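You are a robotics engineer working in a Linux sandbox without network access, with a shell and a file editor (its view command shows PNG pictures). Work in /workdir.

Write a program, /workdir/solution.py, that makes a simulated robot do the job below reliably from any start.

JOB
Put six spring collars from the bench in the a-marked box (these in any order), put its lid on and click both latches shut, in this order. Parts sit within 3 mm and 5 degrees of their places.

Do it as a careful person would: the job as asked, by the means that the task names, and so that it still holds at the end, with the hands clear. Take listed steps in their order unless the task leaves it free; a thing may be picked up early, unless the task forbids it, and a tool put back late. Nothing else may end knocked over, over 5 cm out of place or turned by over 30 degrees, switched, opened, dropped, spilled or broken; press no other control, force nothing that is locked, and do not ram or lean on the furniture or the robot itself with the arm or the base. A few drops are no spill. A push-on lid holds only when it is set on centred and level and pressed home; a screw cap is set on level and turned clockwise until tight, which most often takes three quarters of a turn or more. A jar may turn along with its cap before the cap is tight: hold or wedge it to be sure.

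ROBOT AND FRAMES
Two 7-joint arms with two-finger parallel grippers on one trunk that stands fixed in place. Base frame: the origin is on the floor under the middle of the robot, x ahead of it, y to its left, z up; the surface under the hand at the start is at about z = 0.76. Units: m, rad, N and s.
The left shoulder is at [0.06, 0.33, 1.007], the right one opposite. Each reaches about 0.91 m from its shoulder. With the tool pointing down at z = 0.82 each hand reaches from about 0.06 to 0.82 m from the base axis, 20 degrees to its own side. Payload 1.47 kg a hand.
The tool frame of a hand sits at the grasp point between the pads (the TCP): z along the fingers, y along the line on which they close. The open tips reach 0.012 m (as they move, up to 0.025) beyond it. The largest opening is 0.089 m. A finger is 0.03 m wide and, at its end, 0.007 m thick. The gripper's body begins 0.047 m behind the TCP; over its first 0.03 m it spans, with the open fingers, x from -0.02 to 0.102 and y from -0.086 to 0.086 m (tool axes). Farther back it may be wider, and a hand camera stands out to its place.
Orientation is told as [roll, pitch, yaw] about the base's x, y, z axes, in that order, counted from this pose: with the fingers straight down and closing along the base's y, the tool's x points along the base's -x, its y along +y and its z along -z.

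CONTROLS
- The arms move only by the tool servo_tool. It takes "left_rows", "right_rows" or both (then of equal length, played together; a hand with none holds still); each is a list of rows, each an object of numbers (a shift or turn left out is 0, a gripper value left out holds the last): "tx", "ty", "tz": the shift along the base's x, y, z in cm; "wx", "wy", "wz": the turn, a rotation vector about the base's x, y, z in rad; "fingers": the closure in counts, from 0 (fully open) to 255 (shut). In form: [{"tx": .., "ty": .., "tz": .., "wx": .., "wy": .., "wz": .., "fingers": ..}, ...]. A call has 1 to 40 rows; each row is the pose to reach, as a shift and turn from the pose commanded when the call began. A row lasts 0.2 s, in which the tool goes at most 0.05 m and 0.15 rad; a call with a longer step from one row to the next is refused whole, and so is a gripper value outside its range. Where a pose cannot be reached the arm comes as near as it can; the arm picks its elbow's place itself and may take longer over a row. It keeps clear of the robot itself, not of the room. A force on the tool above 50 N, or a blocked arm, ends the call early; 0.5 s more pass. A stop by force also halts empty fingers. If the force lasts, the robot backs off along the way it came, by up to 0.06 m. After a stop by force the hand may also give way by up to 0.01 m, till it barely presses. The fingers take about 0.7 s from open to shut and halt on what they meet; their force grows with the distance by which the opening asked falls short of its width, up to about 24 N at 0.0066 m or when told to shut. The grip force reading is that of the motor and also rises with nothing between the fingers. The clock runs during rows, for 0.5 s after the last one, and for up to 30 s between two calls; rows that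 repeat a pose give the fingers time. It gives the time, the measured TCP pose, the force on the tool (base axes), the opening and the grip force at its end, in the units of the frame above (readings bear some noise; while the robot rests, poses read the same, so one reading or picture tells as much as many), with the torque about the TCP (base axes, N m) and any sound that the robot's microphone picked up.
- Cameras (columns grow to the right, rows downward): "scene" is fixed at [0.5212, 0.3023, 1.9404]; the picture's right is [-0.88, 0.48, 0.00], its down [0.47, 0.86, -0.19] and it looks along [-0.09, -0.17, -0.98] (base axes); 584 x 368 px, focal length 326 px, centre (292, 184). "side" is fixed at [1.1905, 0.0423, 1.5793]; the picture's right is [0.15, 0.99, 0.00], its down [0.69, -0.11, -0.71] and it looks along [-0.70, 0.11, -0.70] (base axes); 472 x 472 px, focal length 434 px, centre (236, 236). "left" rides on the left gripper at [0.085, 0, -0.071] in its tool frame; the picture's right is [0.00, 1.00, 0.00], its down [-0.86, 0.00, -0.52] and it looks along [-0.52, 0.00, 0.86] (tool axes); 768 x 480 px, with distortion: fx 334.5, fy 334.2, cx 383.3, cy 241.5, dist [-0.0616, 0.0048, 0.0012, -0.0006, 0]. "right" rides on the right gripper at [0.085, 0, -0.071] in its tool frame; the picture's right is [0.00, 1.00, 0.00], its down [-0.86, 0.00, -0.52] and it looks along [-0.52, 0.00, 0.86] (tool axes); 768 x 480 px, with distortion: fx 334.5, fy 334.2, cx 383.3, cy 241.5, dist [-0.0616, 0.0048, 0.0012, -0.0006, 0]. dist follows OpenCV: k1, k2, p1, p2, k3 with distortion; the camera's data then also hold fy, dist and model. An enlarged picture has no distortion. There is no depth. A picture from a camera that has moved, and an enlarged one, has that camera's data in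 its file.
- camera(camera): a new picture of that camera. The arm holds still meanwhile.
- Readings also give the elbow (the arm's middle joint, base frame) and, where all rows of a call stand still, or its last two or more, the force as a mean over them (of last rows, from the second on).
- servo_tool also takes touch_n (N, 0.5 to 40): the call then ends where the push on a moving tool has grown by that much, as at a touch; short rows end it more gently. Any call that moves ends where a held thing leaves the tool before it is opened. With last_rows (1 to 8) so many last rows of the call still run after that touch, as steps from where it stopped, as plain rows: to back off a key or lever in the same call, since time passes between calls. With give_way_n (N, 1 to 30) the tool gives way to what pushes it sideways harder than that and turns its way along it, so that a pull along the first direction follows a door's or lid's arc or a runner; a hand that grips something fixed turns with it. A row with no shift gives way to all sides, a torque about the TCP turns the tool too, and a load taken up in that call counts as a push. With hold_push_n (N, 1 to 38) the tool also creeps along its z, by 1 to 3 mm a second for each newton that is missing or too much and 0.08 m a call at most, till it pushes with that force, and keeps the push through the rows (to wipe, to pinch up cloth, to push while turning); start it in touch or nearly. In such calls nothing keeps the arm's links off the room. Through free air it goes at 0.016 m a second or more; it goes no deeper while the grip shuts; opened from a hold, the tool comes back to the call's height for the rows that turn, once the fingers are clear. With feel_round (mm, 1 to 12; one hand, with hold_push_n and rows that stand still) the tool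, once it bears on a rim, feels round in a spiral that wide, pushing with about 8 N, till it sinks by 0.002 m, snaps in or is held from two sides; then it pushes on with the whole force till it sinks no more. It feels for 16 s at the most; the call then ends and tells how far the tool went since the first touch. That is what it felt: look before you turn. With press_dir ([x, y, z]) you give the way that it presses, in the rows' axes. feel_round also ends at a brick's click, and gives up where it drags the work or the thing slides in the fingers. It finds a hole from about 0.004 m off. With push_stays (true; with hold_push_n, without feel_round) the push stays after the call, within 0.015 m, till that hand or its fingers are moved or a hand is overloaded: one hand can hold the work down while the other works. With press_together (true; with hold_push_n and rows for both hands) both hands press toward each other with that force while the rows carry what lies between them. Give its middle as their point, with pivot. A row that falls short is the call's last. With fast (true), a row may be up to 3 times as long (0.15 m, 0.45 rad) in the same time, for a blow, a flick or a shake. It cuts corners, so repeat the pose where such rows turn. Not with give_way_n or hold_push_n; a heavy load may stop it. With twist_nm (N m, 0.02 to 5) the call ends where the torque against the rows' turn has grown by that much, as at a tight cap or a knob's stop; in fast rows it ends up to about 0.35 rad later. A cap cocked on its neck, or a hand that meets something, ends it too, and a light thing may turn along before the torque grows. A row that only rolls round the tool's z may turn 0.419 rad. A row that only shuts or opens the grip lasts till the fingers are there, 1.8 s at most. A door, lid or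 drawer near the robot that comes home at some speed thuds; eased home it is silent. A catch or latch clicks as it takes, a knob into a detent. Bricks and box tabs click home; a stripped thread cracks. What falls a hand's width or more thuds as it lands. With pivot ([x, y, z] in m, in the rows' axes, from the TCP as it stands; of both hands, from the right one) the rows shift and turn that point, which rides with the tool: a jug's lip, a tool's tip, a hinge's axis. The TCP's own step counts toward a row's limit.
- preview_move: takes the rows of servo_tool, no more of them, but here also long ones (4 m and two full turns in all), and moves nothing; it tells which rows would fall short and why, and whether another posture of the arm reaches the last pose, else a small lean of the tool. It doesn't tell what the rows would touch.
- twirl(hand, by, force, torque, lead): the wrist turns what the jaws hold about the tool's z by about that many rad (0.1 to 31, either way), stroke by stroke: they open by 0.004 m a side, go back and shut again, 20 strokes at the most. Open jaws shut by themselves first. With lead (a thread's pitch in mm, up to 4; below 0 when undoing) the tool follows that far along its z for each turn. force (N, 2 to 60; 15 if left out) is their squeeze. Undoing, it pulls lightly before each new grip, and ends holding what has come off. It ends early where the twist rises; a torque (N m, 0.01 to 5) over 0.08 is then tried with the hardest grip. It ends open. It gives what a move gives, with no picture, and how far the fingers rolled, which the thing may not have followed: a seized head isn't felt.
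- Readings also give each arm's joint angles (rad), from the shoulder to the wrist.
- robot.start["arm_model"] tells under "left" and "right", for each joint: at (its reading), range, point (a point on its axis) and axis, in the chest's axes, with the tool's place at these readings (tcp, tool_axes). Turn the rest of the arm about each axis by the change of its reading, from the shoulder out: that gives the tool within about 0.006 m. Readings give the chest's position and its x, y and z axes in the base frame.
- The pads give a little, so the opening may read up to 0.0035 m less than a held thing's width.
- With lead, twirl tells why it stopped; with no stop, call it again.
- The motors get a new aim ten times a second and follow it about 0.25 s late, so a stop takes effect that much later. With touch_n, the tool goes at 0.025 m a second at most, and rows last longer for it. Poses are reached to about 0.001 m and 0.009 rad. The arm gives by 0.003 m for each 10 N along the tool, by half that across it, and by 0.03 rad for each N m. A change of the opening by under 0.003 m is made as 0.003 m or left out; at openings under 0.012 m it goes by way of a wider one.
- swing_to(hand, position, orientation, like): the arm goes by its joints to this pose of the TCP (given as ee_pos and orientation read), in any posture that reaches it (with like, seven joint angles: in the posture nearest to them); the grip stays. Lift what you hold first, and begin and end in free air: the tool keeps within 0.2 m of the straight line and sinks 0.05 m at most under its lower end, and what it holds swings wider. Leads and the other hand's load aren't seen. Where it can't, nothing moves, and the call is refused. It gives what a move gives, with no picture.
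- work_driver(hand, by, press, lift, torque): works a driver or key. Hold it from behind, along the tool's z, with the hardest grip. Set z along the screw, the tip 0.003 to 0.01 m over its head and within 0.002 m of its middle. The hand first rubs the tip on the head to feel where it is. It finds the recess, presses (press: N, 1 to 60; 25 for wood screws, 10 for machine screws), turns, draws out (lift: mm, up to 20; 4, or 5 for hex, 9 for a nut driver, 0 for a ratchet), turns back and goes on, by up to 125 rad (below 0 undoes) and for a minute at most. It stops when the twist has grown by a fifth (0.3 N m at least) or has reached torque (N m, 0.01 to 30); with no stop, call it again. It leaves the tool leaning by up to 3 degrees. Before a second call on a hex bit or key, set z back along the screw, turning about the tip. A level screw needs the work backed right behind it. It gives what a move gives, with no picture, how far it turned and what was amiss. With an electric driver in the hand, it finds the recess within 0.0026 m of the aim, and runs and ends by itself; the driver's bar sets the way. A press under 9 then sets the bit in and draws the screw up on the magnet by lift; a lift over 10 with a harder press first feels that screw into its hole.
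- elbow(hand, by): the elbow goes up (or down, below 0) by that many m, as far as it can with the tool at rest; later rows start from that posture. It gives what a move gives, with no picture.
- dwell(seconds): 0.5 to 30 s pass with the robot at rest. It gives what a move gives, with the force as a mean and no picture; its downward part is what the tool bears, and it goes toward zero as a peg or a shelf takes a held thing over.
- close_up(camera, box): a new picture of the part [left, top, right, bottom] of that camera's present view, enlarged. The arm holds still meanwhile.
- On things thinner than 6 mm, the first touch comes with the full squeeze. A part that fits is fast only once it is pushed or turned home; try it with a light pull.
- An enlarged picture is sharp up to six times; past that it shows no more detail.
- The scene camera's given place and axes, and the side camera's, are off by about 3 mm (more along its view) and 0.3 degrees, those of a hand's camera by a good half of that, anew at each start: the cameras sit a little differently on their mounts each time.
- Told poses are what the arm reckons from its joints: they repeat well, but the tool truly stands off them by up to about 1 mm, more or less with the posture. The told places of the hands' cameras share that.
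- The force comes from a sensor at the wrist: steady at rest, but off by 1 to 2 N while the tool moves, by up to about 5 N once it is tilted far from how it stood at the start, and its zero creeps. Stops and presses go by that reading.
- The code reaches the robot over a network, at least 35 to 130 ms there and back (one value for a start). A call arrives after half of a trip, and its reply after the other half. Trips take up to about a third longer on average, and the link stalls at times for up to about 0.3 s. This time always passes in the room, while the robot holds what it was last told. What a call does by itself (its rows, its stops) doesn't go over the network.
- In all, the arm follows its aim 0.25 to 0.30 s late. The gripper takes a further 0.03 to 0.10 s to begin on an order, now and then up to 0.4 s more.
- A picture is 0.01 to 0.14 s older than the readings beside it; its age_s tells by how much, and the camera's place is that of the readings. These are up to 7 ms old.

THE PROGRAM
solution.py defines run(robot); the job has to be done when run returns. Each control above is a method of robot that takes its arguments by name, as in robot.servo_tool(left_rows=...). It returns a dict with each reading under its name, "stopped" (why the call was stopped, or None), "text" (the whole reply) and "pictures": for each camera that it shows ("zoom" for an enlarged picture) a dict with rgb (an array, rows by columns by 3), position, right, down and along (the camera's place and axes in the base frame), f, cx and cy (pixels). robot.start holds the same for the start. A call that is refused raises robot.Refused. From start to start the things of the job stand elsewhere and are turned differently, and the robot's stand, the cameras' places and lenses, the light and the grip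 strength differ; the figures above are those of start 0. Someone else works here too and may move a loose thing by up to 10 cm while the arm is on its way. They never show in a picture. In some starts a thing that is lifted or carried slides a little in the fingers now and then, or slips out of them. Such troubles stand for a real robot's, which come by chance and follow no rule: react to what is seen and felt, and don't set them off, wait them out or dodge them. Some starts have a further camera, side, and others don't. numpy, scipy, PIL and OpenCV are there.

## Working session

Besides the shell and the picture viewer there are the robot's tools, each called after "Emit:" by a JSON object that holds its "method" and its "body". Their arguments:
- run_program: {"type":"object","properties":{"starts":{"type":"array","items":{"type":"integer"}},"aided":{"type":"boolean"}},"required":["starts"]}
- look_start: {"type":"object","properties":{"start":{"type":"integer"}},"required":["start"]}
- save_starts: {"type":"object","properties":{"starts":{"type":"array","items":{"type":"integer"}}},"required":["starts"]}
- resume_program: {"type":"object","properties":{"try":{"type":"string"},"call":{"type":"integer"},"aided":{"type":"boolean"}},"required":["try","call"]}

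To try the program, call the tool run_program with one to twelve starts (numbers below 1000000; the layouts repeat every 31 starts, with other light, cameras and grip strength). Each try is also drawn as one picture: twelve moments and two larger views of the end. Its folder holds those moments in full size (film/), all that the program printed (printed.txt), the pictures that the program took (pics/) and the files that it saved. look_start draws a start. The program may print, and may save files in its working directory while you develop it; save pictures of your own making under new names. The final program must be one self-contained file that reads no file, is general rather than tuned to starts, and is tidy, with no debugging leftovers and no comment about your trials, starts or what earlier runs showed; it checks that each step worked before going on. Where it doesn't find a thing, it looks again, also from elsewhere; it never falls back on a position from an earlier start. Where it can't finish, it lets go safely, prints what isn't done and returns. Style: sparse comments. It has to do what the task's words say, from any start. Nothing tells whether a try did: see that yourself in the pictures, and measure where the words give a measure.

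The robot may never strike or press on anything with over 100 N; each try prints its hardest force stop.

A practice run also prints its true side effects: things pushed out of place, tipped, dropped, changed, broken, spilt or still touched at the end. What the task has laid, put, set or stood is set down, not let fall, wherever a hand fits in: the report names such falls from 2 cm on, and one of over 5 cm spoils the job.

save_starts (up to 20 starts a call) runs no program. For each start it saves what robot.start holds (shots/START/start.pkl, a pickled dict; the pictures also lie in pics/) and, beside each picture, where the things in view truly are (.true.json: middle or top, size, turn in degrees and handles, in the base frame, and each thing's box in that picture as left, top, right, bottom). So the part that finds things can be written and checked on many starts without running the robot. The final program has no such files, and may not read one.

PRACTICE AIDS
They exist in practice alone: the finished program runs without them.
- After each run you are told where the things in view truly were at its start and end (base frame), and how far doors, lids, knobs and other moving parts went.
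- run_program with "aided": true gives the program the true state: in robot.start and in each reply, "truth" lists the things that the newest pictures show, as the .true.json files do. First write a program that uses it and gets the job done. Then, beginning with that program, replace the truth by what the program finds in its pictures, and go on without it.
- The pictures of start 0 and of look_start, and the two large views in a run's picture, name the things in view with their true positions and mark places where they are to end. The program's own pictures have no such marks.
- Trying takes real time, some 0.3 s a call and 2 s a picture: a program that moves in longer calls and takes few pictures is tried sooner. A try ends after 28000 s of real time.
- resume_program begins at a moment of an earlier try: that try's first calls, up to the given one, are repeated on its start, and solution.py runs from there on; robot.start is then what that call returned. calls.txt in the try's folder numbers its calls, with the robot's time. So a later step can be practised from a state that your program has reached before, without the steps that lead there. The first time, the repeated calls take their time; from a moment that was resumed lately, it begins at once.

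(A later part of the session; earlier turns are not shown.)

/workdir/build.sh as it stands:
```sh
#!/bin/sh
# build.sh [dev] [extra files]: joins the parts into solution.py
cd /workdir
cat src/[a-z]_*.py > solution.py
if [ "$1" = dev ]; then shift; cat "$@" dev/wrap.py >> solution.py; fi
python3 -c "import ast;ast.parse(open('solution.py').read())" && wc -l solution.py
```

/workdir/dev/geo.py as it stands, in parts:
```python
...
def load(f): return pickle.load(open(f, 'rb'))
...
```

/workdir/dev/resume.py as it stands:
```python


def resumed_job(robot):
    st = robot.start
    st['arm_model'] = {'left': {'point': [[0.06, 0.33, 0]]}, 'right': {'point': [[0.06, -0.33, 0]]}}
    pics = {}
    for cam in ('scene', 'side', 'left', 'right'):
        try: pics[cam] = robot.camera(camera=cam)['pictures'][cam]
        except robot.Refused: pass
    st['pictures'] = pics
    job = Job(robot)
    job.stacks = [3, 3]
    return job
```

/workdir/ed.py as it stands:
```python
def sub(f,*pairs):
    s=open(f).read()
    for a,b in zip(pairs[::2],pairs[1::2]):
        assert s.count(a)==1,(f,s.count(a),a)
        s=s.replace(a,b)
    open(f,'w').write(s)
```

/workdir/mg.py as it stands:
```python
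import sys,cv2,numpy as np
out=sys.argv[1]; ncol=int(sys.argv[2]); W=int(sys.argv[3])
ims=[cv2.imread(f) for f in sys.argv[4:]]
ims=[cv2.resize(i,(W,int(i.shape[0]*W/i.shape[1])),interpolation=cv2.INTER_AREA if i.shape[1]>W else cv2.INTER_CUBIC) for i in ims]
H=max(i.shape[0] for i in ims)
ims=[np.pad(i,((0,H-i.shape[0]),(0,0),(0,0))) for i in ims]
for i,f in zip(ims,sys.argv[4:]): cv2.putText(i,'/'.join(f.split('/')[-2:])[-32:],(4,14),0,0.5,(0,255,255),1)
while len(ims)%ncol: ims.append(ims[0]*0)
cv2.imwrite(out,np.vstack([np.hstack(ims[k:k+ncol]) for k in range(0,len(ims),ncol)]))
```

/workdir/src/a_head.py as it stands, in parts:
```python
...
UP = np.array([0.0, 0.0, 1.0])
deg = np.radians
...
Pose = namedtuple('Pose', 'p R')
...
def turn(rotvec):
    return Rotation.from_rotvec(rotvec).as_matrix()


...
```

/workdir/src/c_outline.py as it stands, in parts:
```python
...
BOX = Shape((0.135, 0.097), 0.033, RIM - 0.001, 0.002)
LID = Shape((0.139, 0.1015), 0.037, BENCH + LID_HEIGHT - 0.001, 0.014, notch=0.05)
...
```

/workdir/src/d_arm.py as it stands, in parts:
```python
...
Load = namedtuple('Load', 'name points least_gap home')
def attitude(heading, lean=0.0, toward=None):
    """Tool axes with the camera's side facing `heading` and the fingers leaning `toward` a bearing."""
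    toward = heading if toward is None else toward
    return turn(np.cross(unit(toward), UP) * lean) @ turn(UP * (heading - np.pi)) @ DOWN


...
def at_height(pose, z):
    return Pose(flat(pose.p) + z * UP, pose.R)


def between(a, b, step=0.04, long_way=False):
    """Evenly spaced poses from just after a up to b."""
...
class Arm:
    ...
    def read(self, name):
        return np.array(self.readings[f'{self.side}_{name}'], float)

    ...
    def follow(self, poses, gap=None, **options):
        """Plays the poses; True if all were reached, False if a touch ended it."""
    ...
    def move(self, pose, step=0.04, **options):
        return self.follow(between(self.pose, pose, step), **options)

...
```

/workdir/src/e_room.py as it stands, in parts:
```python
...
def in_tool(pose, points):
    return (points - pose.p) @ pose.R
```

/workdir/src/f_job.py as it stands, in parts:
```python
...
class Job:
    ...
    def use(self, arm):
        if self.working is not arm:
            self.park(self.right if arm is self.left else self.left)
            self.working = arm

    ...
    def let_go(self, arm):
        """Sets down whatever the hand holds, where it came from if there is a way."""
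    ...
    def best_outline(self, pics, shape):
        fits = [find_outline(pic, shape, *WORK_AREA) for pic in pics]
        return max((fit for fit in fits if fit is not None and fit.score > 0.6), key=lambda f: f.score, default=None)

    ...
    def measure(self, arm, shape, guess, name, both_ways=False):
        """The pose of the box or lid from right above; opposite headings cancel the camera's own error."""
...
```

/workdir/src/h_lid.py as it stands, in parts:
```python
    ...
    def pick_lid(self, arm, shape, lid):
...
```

```bash
cd /workdir; tail -22 runs/013_start2/log.txt | cut -c1-300; ls runs/013_start2
```

```text
10 301.6 go<look_down<measure<measure_box<put_lid_on l 6 [0.6899, 0.3383, 1.0411] F [-0.5, -0.4, -0.2] gap 0.022 q -0.5 0.7 0.6 0.9 0.2 1.6 -1.7 ez 1.19   
11 301.6 picture<look_down<measure<measure_box<put_lid_on left
13 305.2 go<look_down<measure<put_lid_on l 13 [0.5756, 0.6498, 0.88] F [-0.5, -0.3, -0.4] gap 0.022 q -1.0 0.7 0.4 1.4 0.3 1.2 -1.9 ez 1.20   
14 305.2 picture<look_down<measure<put_lid_on left
16 310.4 go<look_down<measure<put_lid_on l 20 [0.6027, 0.5987, 0.8799] F [-0.1, -0.1, 0.2] gap 0.022 q -0.1 0.6 -0.3 1.5 -0.2 1.1 1.1 ez 1.22   
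17 312.3 go<look_down<measure<put_lid_on l 6 [0.6101, 0.5869, 0.8809] F [-0.4, -0.4, 0.1] gap 0.022 q 0.1 0.7 -0.5 1.5 -0.3 1.2 1.9 ez 1.20   
18 312.3 picture<look_down<measure<put_lid_on left
20 316.9 go<pick_lid<put_lid_on l 18 [0.5845, 0.6094, 0.8357] F [-0.6, -0.5, 0.2] gap 0.0308 q -0.6 0.6 0.1 1.7 -0.1 0.9 -0.5 ez 1.23   
21 316.9 picture<pick_lid<put_lid_on left
22 318.8 pick_lid<put_lid_on l 1 [0.585, 0.6092, 0.8041] F [0.0, -0.4, 0.1] gap 0.0308 q -0.6 0.6 0.1 1.7 -0.1 0.9 -0.5 ez 1.22   
23 319.8 pick_lid<put_lid_on l 1 [0.584, 0.6099, 0.8018] F [-0.1, -0.2, 0.0] gap 0.0308 q -0.6 0.6 0.1 1.7 -0.1 0.8 -0.5 ez 1.22   
24 322.6 touch<pick_lid<put_lid_on l 15 [0.5843, 0.6097, 0.7951] F [-0.5, -1.0, 0.2] gap 0.0308 q -0.6 0.6 0.1 1.7 -0.1 0.8 -0.5 ez 1.22 TOUCH  
25 324.3 press<pick_lid<put_lid_on l 5 [0.5853, 0.6109, 0.7924] F [-2.1, -0.8, 8.7] gap 0.0311 q -0.6 0.6 0.1 1.7 -0.1 0.8 -0.5 ez 1.21   
26 325.4 grip<pick_lid<put_lid_on l 1 [0.5853, 0.6091, 0.7924] F [-2.9, -3.6, 10.6] gap 0.0269 q -0.6 0.6 0.1 1.7 -0.1 0.8 -0.5 ez 1.21   
27 325.4 picture<pick_lid<put_lid_on left
28 328.3 pick_lid<put_lid_on l 6 [0.5823, 0.6108, 0.838] F [0.0, -0.5, -1.0] gap 0.0269 q -0.6 0.6 0.1 1.7 -0.1 0.9 -0.5 ez 1.23   
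      truth ('LID', 0.581, 0.61, 0.805, -2.0, 1)
29 328.3 picture<put_lid_on left
31 331.8 go<put_lid_on l 17 [0.6567, 0.41, 1.0004] F [-1.4, 0.7, 0.0] gap 0.0 q -0.3 0.5 0.3 1.3 -0.1 1.3 -0.9 ez 1.25 STOP stopped in row 13 (left hand): the held thing left the tool; the commanded pose is now the measured one  
      truth ('LID', 0.622, 0.47, 0.883, -32.0, 46)
 ## the lid slipped from the fingers; trying again
 ## Not done
calls.txt
film
film.png
log.txt
pics
printed.txt
solution.py
v001.pkl
v001.png
v002.pkl
v002.png
v003.pkl
v003.png
v004.pkl
v004.png
v007.pkl
v007.png
v011.pkl
v011.png
v014.pkl
v014.png
v018.pkl
v018.png
v021.pkl
v021.png
v027.pkl
v027.png
v029.pkl
v029.png
```

View /workdir/runs/013_start2/film.png

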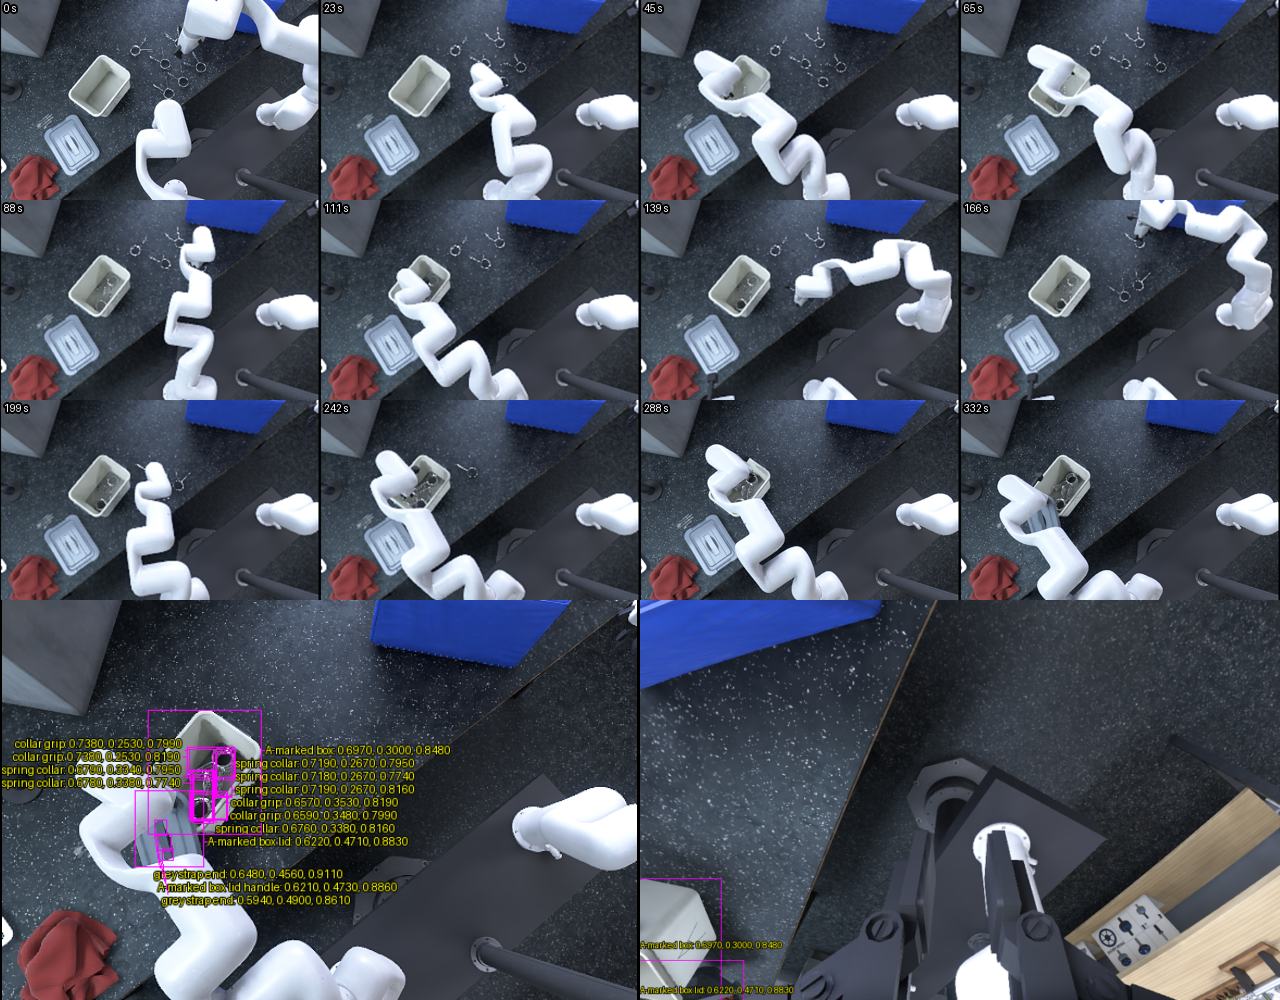

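```bash
cd /workdir && python3 mg.py /tmp/m.png 2 768 runs/013_start2/v027.png runs/013_start2/v029.png; python3 - <<'E'
import pickle
for k in (27,29):
    d=pickle.load(open(f'runs/013_start2/v{k:03d}.pkl','rb'))
    st=d['state']
    print({k:v for k,v in st.items() if k.startswith('left')})
    for t in st['truth']:
        if 'lid' in t['name'] or 'strap' in t['name']: print(t)
E
cat runs/013_start2/printed.txt; grep -n "lid" dev/ex*.py | head -30
```

```text
{'left_ee_pos': [0.5853, 0.6091, 0.7924], 'left_orientation': [-0.002, 0.007, 3.103], 'left_contact_force': [-2.9, -3.6, 10.6], 'left_ft_torque': [0.03, 0.0, -0.05], 'left_finger_gap': 0.0269, 'left_grip_force': 27.4, 'left_joint angles': [-0.56, 0.625, 0.084, 1.695, -0.063, 0.819, -0.489], 'left_elbow': [0.2429, 0.4399, 1.214], "left joints allow a turn about the tool's z of": [2.967, -4.014], 'left_mean force': [-2.65, -2.64, 10.12]}
{'name': 'A-marked box lid', 'centre': [0.584, 0.609, 0.768], 'size': [0.278, 0.203, 0.016], 'yaw': -2.0, 'tilt': 0, 'foot_top_z': [0.76, 0.776]}
{'name': 'A-marked box lid handle', 'centre': [0.584, 0.609, 0.771], 'handles': [[0.584, 0.609, 0.771]], 'moves': 'slides', 'axis': [0.0, 0.0, 1.0], 'now': -0.0, 'shut_open': [0.0, 0.022]}
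{'name': 'grey strap end', 'centre': [0.625, 0.608, 0.771], 'moves': 'turns', 'axis': [0.04, 1.0, 0.0], 'pivot': [0.605, 0.609, 0.771], 'now': -0.0, 'shut_open': [0.0, 33.0]}
{'name': 'grey strap end', 'centre': [0.544, 0.611, 0.771], 'moves': 'turns', 'axis': [-0.04, -1.0, 0.0], 'pivot': [0.564, 0.61, 0.771], 'now': -0.0, 'shut_open': [0.0, 33.0]}
{'left_ee_pos': [0.5823, 0.6108, 0.838], 'left_orientation': [0.007, -0.007, 3.103], 'left_contact_force': [0.0, -0.5, -1.0], 'left_ft_torque': [0.08, 0.0, 0.0], 'left_finger_gap': 0.0269, 'left_grip_force': 26.8, 'left_joint angles': [-0.564, 0.555, 0.084, 1.662, -0.052, 0.939, -0.499], 'left_elbow': [0.2299, 0.432, 1.2288], "left joints allow a turn about the tool's z of": [2.967, -4.014], 'left_mean force': [-2.65, -2.64, 10.12]}
{'name': 'A-marked box lid', 'centre': [0.581, 0.61, 0.805], 'size': [0.278, 0.203, 0.016], 'yaw': -2.0, 'tilt': 1, 'foot_top_z': [0.795, 0.815]}
{'name': 'A-marked box lid handle', 'centre': [0.581, 0.611, 0.817], 'handles': [[0.581, 0.611, 0.817]], 'moves': 'slides', 'axis': [0.01, 0.01, 1.0], 'now': 0.0083, 'shut_open': [0.0, 0.022]}
{'name': 'grey strap end', 'centre': [0.621, 0.609, 0.812], 'moves': 'turns', 'axis': [0.04, 1.0, -0.01], 'pivot': [0.602, 0.61, 0.817], 'now': 12.6, 'shut_open': [0.0, 33.0]}
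{'name': 'grey strap end', 'centre': [0.541, 0.612, 0.813], 'moves': 'turns', 'axis': [-0.04, -1.0, 0.01], 'pivot': [0.561, 0.611, 0.817], 'now': 12.6, 'shut_open': [0.0, 33.0]}
the lid slipped from the fingers; trying again
Not done
dev/ex1.py:4:    lid = things(robot.start, 'A-marked box lid')[0]
dev/ex1.py:6:    c = np.array(lid['centre']); yaw = np.radians((lid['yaw'] + 90) % 180 - 90)
dev/ex1.py:10:    b.snap('left', 'lid')
dev/ex1.py:12:    b.snap('left', 'lid')
dev/ex1.py:13:    b.snap('left', 'lidz', [234, 120, 534, 400])
dev/ex1.py:17:    b.snap('left', 'lid')
dev/ex1.py:19:    b.snap('left', 'lid')
dev/ex2.py:3:    lid = things(robot.start, 'A-marked box lid')[0]
dev/ex2.py:4:    c = np.array(lid['centre']); yaw = np.radians((lid['yaw'] + 90) % 180 - 90)
dev/ex2.py:8:    b.go(L, c + Z * 0.93, R); b.snap(L, 'lid')
dev/ex4.py:3:    lid = things(robot.start, 'A-marked box lid')[0]
dev/ex4.py:5:    c = np.array(lid['centre']); yaw = np.radians((lid['yaw'] + 90) % 180 - 90); c[2] = 0
```

View /tmp/m.png

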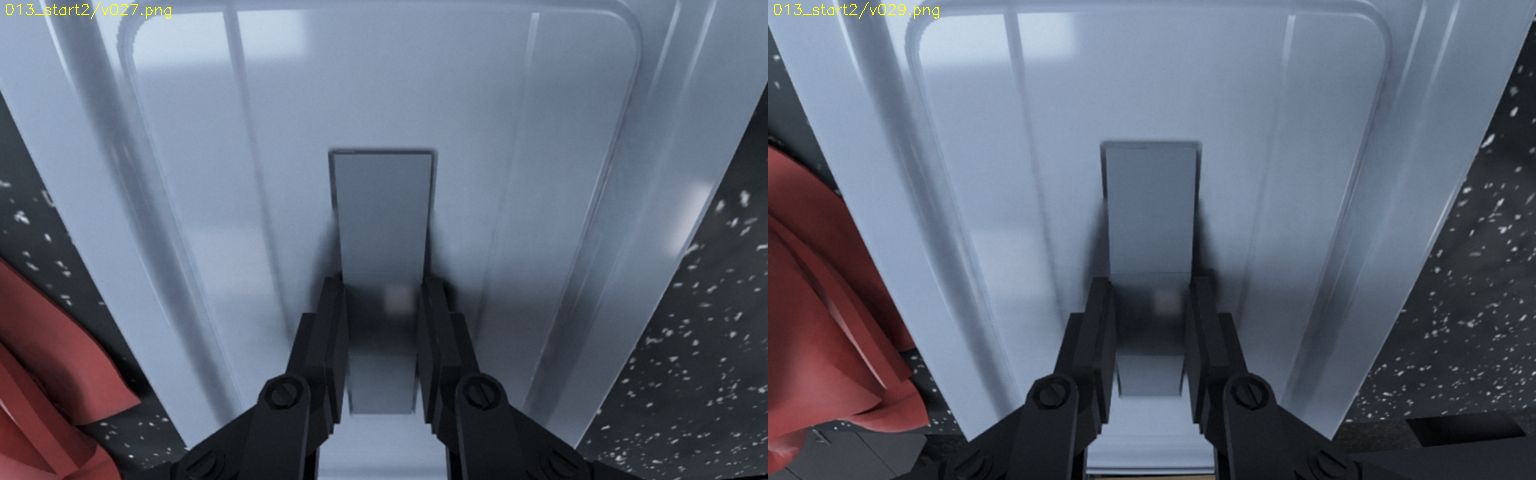

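```bash
cd /workdir && tail -8 runs/013_start2/calls.txt; cat > dev/r_x1.py <<'E'
def rel(job, arm, tag):
    rep = job.robot.camera(camera='left')
    for t in rep['truth']:
        if t['name'].endswith('lid handle'):
            lid = [u for u in rep['truth'] if u['name'].endswith('box lid')][0]
            print(tag, 'handle in tool', in_tool(arm.pose, np.array(t['centre'])), t['now'], 'tilt', lid['tilt'], 'gap', arm.gap)
def run(robot):
    st = robot.start
    st['arm_model'] = {'left': {'point': [[0.06, 0.33, 0]]}, 'right': {'point': [[0.06, -0.33, 0]]}}
    job = Job.__new__(Job); job.robot = robot
    arm = Arm(robot, dict(st), 'left')
    start = arm.pose
    goal = Pose(np.array([0.697, 0.3, 1.0]), attitude(deg(-74)))
    rel(job, arm, 'start')
    poses = between(start, at_height(start, 1.0)) + between(at_height(start, 1.0), goal)
    try:
        for k, pose in enumerate(poses):
            if k % 2 or k == len(poses) - 1:
                arm.move(pose); rel(job, arm, k)
        for k in range(3):
            robot.dwell(seconds=5); rel(job, arm, 'dwell')
    except Hitch as e: print(e)
E
./build.sh dev dev/resume.py dev/r_x1.py
```

```text
182 322.6 s servo_tool
183 324.3 s servo_tool
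184 325.4 s servo_tool
185 325.6 s camera
186 328.3 s servo_tool
187 328.4 s camera
188 328.7 s preview_move
189 331.8 s servo_tool
1167 solution.py
```

Emit:
{"method": "resume_program", "body": {"try": "013_start2", "call": 187, "aided": true}}

```text
start 2: the program ran to its end; ended at 357 s after 23 calls; force stops 0; side effects: box lid handle is still touched; picture: runs/014_start2/film.png
truly, at the start (base frame, m): spring collar middle [0.523, -0.066, 0.771], turned -5.0 degrees; A-marked box top [0.697, 0.3, 0.763], turned -74.0 degrees; spring collar middle [0.52, 0.041, 0.771], turned -3.0 degrees; spring collar middle [0.808, -0.006, 0.771], turned -102.0 degrees; spring collar middle [0.67, -0.05, 0.771], turned 0.0 degrees; spring collar middle [0.72, -0.199, 0.771], turned -7.0 degrees; spring collar middle [0.526, -0.19, 0.771], turned 13.0 degrees; A-marked box middle [0.697, 0.3, 0.848], turned -74.0 degrees; A-marked box lid middle [0.584, 0.609, 0.768], turned -2.0 degrees; collar grip middle [0.502, -0.079, 0.775], turned to -0.0 degrees (shut 0.0, open 40.0); collar grip middle [0.5, 0.028, 0.775], turned to -0.0 degrees (shut 0.0, open 40.0); collar grip middle [0.65, -0.064, 0.775], turned to -0.0 degrees (shut 0.0, open 40.0); collar grip middle [0.51, -0.208, 0.775], turned to -0.0 degrees (shut 0.0, open 40.0); grey latch tongue middle [0.74, 0.156, 0.904], turned to 0.0 degrees (shut 0.0, open 20.0); A-marked box rear latch middle [0.737, 0.166, 0.911], turned to 165.0 degrees (shut 0.0, open 165.0); collar grip middle [0.699, -0.211, 0.775], turned to -0.0 degrees (shut 0.0, open 40.0)
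truly, at the end (base frame, m): A-marked box middle [0.697, 0.3, 0.848], turned -74.0 degrees; A-marked box lid middle [0.697, 0.302, 0.968], turned -74.0 degrees; A-marked box lid handle middle [0.697, 0.302, 0.98], slid to 0.0085 (shut 0.0, open 0.022); grey strap end middle [0.707, 0.263, 0.975], turned to 12.8 degrees (shut 0.0, open 33.0); grey strap end middle [0.686, 0.34, 0.975], turned to 12.8 degrees (shut 0.0, open 33.0); A-marked box rear latch middle [0.737, 0.165, 0.911], turned to 165.0 degrees (shut 0.0, open 165.0); grey latch tongue middle [0.74, 0.156, 0.904], turned to 0.0 degrees (shut 0.0, open 20.0); collar grip middle [0.738, 0.253, 0.819], turned to -0.0 degrees (shut 0.0, open 40.0)
truly, parts that move: collar grip turns from 0 (shut) to 40 (open) degrees: -0 at the start, -0 to -0 on the way, -0 at the end; collar grip turns from 0 (shut) to 40 (open) degrees: -0 at the start, -0 to -0 on the way, -0 at the end; collar grip turns from 0 (shut) to 40 (open) degrees: -0 at the start, -0 to -0 on the way, -0 at the end; collar grip turns from 0 (shut) to 40 (open) degrees: -0 at the start, -0 to -0 on the way, -0 at the end; grey latch tongue turns from 0 (shut) to 20 (open) degrees: 0 at the start, 0 to 0 on the way, 0 at the end; A-marked box rear latch turns from 0 (shut) to 165 (open) degrees: 165 at the start, 165 to 165 on the way, 165 at the end; collar grip turns from 0 (shut) to 40 (open) degrees: -0 at the start, -0 to -0 on the way, -0 at the end; collar grip turns from 0 (shut) to 40 (open) degrees: -0 at the start, -0 to -0 on the way, -0 at the end
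start handle in tool [-0.0008  0.0005  0.021 ] 0.0083 tilt 1 gap 0.0269
1 handle in tool [-0.0008 -0.0003  0.0202] 0.0086 tilt 1 gap 0.0269
3 handle in tool [-0.0013 -0.0006  0.0206] 0.0086 tilt 1 gap 0.0269
5 handle in tool [-0.001   0.0009  0.0207] 0.0087 tilt 0 gap 0.0269
7 handle in tool [-0.0004 -0.0001  0.0207] 0.0086 tilt 1 gap 0.0269
9 handle in tool [-0.0004  0.0001  0.0204] 0.0085 tilt 0 gap 0.0269
11 handle in tool [-0.0007  0.0005  0.0206] 0.0085 tilt 0 gap 0.0269
13 handle in tool [-0.0008  0.0001  0.0215] 0.0085 tilt 0 gap 0.0269
14 handle in tool [-0.0006 -0.0006  0.0207] 0.0084 tilt 0 gap 0.0269
dwell handle in tool [-0.0006 -0.0006  0.0207] 0.0084 tilt 0 gap 0.0269
dwell handle in tool [-0.0006 -0.0006  0.0207] 0.0084 tilt 0 gap 0.0269
dwell handle in tool [-0.0009  0.0003  0.0207] 0.0085 tilt 0 gap 0.0269
```

```bash
cd /workdir && python3 - <<'E'
from ed import sub
sub('dev/r_x1.py', """        for k, pose in enumerate(poses):
            if k % 2 or k == len(poses) - 1:
                arm.move(pose); rel(job, arm, k)
        for k in range(3):
            robot.dwell(seconds=5); rel(job, arm, 'dwell')
""", """        arm.load = Load('lid', None, 0.018, start)
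        for k in range(4):
            arm.follow(poses + [goal]); rel(job, arm, k)
            arm.follow(poses[::-1] + [start]); rel(job, arm, k)
""")
E
./build.sh dev dev/resume.py dev/r_x1.py
```

```text
1166 solution.py
```

Emit:
{"method": "resume_program", "body": {"try": "013_start2", "call": 187, "aided": true}}

```text
start 2: the program ran to its end; ended at 337 s after 4 calls; force stops 0; side effects: none; picture: runs/015_start2/film.png
truly, at the start (base frame, m): spring collar middle [0.523, -0.066, 0.771], turned -5.0 degrees; A-marked box top [0.697, 0.3, 0.763], turned -74.0 degrees; spring collar middle [0.52, 0.041, 0.771], turned -3.0 degrees; spring collar middle [0.808, -0.006, 0.771], turned -102.0 degrees; spring collar middle [0.67, -0.05, 0.771], turned 0.0 degrees; spring collar middle [0.72, -0.199, 0.771], turned -7.0 degrees; spring collar middle [0.526, -0.19, 0.771], turned 13.0 degrees; A-marked box middle [0.697, 0.3, 0.848], turned -74.0 degrees; A-marked box lid middle [0.584, 0.609, 0.768], turned -2.0 degrees; collar grip middle [0.502, -0.079, 0.775], turned to -0.0 degrees (shut 0.0, open 40.0); collar grip middle [0.5, 0.028, 0.775], turned to -0.0 degrees (shut 0.0, open 40.0); collar grip middle [0.65, -0.064, 0.775], turned to -0.0 degrees (shut 0.0, open 40.0); collar grip middle [0.51, -0.208, 0.775], turned to -0.0 degrees (shut 0.0, open 40.0); grey latch tongue middle [0.74, 0.156, 0.904], turned to 0.0 degrees (shut 0.0, open 20.0); A-marked box rear latch middle [0.737, 0.166, 0.911], turned to 165.0 degrees (shut 0.0, open 165.0); collar grip middle [0.699, -0.211, 0.775], turned to -0.0 degrees (shut 0.0, open 40.0)
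truly, at the end (base frame, m): spring collar middle [0.678, 0.338, 0.774], turned -73.0 degrees; spring collar middle [0.718, 0.267, 0.774], turned 109.0 degrees; spring collar middle [0.678, 0.334, 0.795], turned -71.0 degrees; spring collar middle [0.719, 0.267, 0.795], turned 107.0 degrees; spring collar middle [0.676, 0.338, 0.816], turned -72.0 degrees; spring collar middle [0.719, 0.267, 0.816], turned 108.0 degrees; A-marked box middle [0.697, 0.3, 0.848], turned -74.0 degrees; A-marked box lid middle [0.58, 0.611, 0.768], turned -2.0 degrees; A-marked box lid handle middle [0.58, 0.611, 0.771], slid to -0.0 (shut 0.0, open 0.022); grey strap end middle [0.62, 0.61, 0.771], turned to 0.0 degrees (shut 0.0, open 33.0); grey strap end middle [0.539, 0.613, 0.771], turned to 0.0 degrees (shut 0.0, open 33.0); grey latch tongue middle [0.655, 0.445, 0.904], turned to 0.0 degrees (shut 0.0, open 20.0); A-marked box front latch middle [0.657, 0.435, 0.911], turned to 165.0 degrees (shut 0.0, open 165.0); red gym shorts middle [0.552, 0.866, 0.79], its own corners (two of the hem, then the upper outer ends) [[0.508, 0.754, 0.785], [0.481, 0.868, 0.761], [0.628, 0.902, 0.762], [0.528, 0.732, 0.767]], the middle of its top edge [0.675, 0.832, 0.776], 19% lying open; collar grip middle [0.657, 0.353, 0.819], turned to -0.0 degrees (shut 0.0, open 40.0); collar grip middle [0.659, 0.348, 0.799], turned to -0.0 degrees (shut 0.0, open 40.0)
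truly, parts that move: collar grip turns from 0 (shut) to 40 (open) degrees: -0 at the start, -0 to -0 on the way, -0 at the end; collar grip turns from 0 (shut) to 40 (open) degrees: -0 at the start, -0 to -0 on the way, -0 at the end; collar grip turns from 0 (shut) to 40 (open) degrees: -0 at the start, -0 to -0 on the way, -0 at the end; collar grip turns from 0 (shut) to 40 (open) degrees: -0 at the start, -0 to -0 on the way, -0 at the end; grey latch tongue turns from 0 (shut) to 20 (open) degrees: 0 at the start, 0 to 0 on the way, 0 at the end; A-marked box rear latch turns from 0 (shut) to 165 (open) degrees: 165 at the start, 165 to 165 on the way, 165 at the end; collar grip turns from 0 (shut) to 40 (open) degrees: -0 at the start, -0 to -0 on the way, -0 at the end; A-marked box lid handle slides from 0 (shut) to 22 (open) mm: 8.3 at the start, -0 to 8.5 on the way, -0 at the end
start handle in tool [-0.0009  0.0006  0.0211] 0.0083 tilt 1 gap 0.0269
0 handle in tool [-0.0008  0.0001  0.0204] 0.0085 tilt 0 gap 0.0269
the lid slipped from the fingers
```

```bash
cd /workdir; cat runs/015_start2/log.txt | cut -c1-330; cat runs/015_start2/printed.txt
```

```text
start [('C', 0.678, 0.338, 0.774, -73.0, 0), ('C', 0.718, 0.267, 0.774, 109.0, 0), ('C', 0.678, 0.334, 0.795, -71.0, 1), ('C', 0.719, 0.267, 0.795, 107.0, 1), ('C', 0.676, 0.338, 0.816, -72.0, 1), ('C', 0.719, 0.267, 0.816, 108.0, 1), ('BOX', 0.697, 0.3, 0.848, -74.0, 0), ('LID', 0.581, 0.61, 0.805, -2.0, 1), ('front', 165.0)]
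1 328.4 rel left
 ## start ##   ## handle in tool ##   ## [-0.0009  0.0006  0.0211] ##   ## 0.0083 ##   ## tilt ##   ## 1 ##   ## gap ##   ## 0.0269
2 332.6  l 16 [0.6973, 0.2993, 0.9994] F [-0.5, -0.3, -1.0] gap 0.0269 q -0.2 0.6 0.4 1.1 -0.2 1.4 -1.1 ez 1.21   
      truth ('LID', 0.697, 0.3, 0.966, -74.0, 0) ('rear', 165.0)
3 332.6 rel left
 ## 0 ##   ## handle in tool ##   ## [-0.0008  0.0001  0.0204] ##   ## 0.0085 ##   ## tilt ##   ## 0 ##   ## gap ##   ## 0.0269
4 336.5  l 16 [0.5822, 0.6112, 0.8716] F [-0.4, -0.2, 0.0] gap 0.0 q -0.6 0.5 0.1 1.6 -0.0 1.0 -0.5 ez 1.24 STOP stopped in row 16 (left hand): the held thing left the tool; the commanded pose is now the measured one ['heard: thud'] 
      truth ('LID', 0.58, 0.611, 0.768, -2.0, 0)
start handle in tool [-0.0009  0.0006  0.0211] 0.0083 tilt 1 gap 0.0269
0 handle in tool [-0.0008  0.0001  0.0204] 0.0085 tilt 0 gap 0.0269
the lid slipped from the fingers
```

```bash
cd /workdir && cat > dev/t_slide.py <<'E'
import sys, glob, pickle, numpy as np
from scipy.spatial.transform import Rotation
np.set_printoptions(precision=1, suppress=True)
for run in sys.argv[1:]:
    print(run); line=''
    for f in sorted(glob.glob(run+'/v*.pkl')):
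        d=pickle.load(open(f,'rb'))
        if not any(w in d['who'] for w in ('held_collar','come_over_box')): continue
        st=d['state']; h=d['cam']
        if h not in ('left','right'): continue
        p=np.array(st[h+'_ee_pos']); R=Rotation.from_euler('xyz',st[h+'_orientation']).as_matrix()@np.diag([-1,1,-1])
        cs=[t for t in st['truth'] if t['name']=='spring collar' and t['centre'][2]>0.79 and np.linalg.norm(np.array(t['centre'])-p)<0.08]
        for t in cs[:1]:
            if 'held' in d['who']: print(line); line=''
            line+=' %s %s tilt %s |'%(f[-8:-4],1000*(np.array(t['centre'])-p)@R,t['tilt'])
    print(line)
E
python3 dev/t_slide.py runs/011_start0 runs/012_start2 runs/012_start13 runs/012_start5 runs/012_start1
```

```text
runs/011_start0

 v013 [35.3 17.9 13.5] tilt 4 | v016 [34.5 18.8 14.3] tilt 3 |
 v029 [33.4 18.  13. ] tilt 0 | v032 [33.6 18.2 13.1] tilt 1 |
 v045 [33.2 17.6 13.5] tilt 1 | v048 [33.2 18.8 14.2] tilt 2 |
 v061 [32.8 17.5 14.8] tilt 0 | v064 [34.  16.8 13.3] tilt 3 |
 v077 [31.2 12.4 13.2] tilt 2 | v080 [31.2 12.5 13.1] tilt 3 |
 v095 [36.  29.2 18.2] tilt 3 |
 v111 [34.7 17.9 14.1] tilt 2 | v114 [35.1 17.4 13.4] tilt 3 |
runs/012_start2

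 v013 [34.9 18.6 13. ] tilt 2 | v016 [35.  17.7 13.5] tilt 3 |
 v033 [36.1 20.  14.3] tilt 0 | v036 [35.1 19.7 14. ] tilt 1 |
 v050 [34.9 18.8 14. ] tilt 1 | v053 [34.8 17.6 15.4] tilt 4 |
 v068 [34.6 31.9 20.6] tilt 5 |
 v082 [-18.6  55.    3.1] tilt 12 |
 v097 [35.2 28.9 19.3] tilt 5 |
 v113 [35.7 20.1 13.6] tilt 2 | v116 [35.2 19.9 16.3] tilt 5 |
 v134 [34.  16.3 14.7] tilt 1 | v137 [35.6 16.4 16.2] tilt 3 |
 v150 [34.7 16.4 12.9] tilt 2 | v153 [33.4 16.4 13.3] tilt 2 |
runs/012_start13

 v013 [35.1 27.4 12.4] tilt 0 | v016 [35.9 25.8 14. ] tilt 1 |
 v032 [34.9 19.3 13.4] tilt 1 | v035 [34.4 19.3 14.1] tilt 1 |
 v048 [33.  17.6 12.6] tilt 0 | v051 [34.2 17.7 13.6] tilt 2 |
 v064 [ 34.3 -19.7  16.4] tilt 2 |
 v078 [32.6 16.4 12.7] tilt 0 | v081 [33.1 16.9 13.9] tilt 1 |
 v105 [ 4.7 59.5 21.2] tilt 1 |
 v119 [32.2 13.8 13.7] tilt 1 | v122 [31.9 13.2 13.9] tilt 2 |
 v135 [32.6 15.1 17.5] tilt 2 |
 v149 [31.9 10.9 12.8] tilt 4 | v152 [31.7 11.  13.1] tilt 3 |
runs/012_start5

 v014 [35.2 20.5 13.5] tilt 0 | v017 [36.1 19.4 14.3] tilt 1 |
 v030 [33.4 16.9 13. ] tilt 4 | v033 [33.2 16.  13.8] tilt 3 |
 v048 [32.9 13.8 18.1] tilt 2 |
 v062 [35.3 29.  18.7] tilt 2 |
 v079 [34.  16.4 14.1] tilt 2 | v082 [35.1 16.3 14.8] tilt 2 |
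 v095 [35.  19.4 12.6] tilt 1 | v099 [34.  18.9 13.6] tilt 1 |
 v117 [-0.5 59.2 26.2] tilt 1 |
 v131 [34.6 28.8 18.9] tilt 2 |
 v148 [34.8 19.4 13.3] tilt 3 | v152 [35.  18.1 12.7] tilt 3 |
 v165 [35.5 20.  13.4] tilt 1 | v169 [33.7 19.9 14.4] tilt 2 |
runs/012_start1

 v013 [35.1 17.5 13.7] tilt 1 | v016 [35.1 16.7 14.3] tilt 1 |
 v032 [35.6 24.8 13.8] tilt 2 | v036 [35.2 24.3 17. ] tilt 6 |
 v050 [32.7 11.6 14.9] tilt 0 | v053 [32.8 12.7 15. ] tilt 2 |
 v066 [31.1 11.2 13.1] tilt 1 | v069 [30.9 11.3 13.2] tilt 1 |
 v082 [35.5 23.6 13.8] tilt 2 | v086 [35.  23.3 15.2] tilt 3 |
 v100 [35.  22.3 13.5] tilt 2 | v104 [35.  21.9 14.2] tilt 2 |
```

```bash
cd /workdir && cat > dev/r_x2.py <<'E'
def rel(job, arm):
    rep = job.robot.camera(camera='left')
    for t in rep['truth']:
        if t['name'].endswith('lid handle'):
            lid = [u for u in rep['truth'] if u['name'].endswith('box lid')][0]
            q = 1000 * in_tool(arm.pose, np.array(t['centre']))
            return '(%.0f %.1f t%d)' % (q[0], q[2], lid['tilt'])
def run(robot):
    job = Job(robot); arm = job.left
    job.room.box = job.best_outline(job.first_pics, BOX)
    job.use(arm)
    out = []
    for n in range(3):
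        job.lid = job.measure(arm, LID, job.lid, 'lid')
        start = job.pick_lid(arm, LID, job.lid)
        out.append('| pick g%.0f' % arm.read('grip_force')); out.append(rel(job, arm))
        low = arm.pose; high = at_height(low, 1.0)
        far = Pose(high.p + [0.02, 0.06, 0], turn(UP * 0.5) @ high.R)
        poses = between(low, high) + between(high, far)
        try:
            for k in range(5):
                arm.follow(poses); out.append(rel(job, arm))
                arm.follow(poses[::-1] + [low]); out.append(rel(job, arm))
            job.let_go(arm)
            break
        except Slipped:
            out.append('SLIP'); robot.dwell(seconds=1)
    print(' '.join(map(str, out)))
E
./build.sh dev dev/r_x2.py
```

```text
1160 solution.py
```

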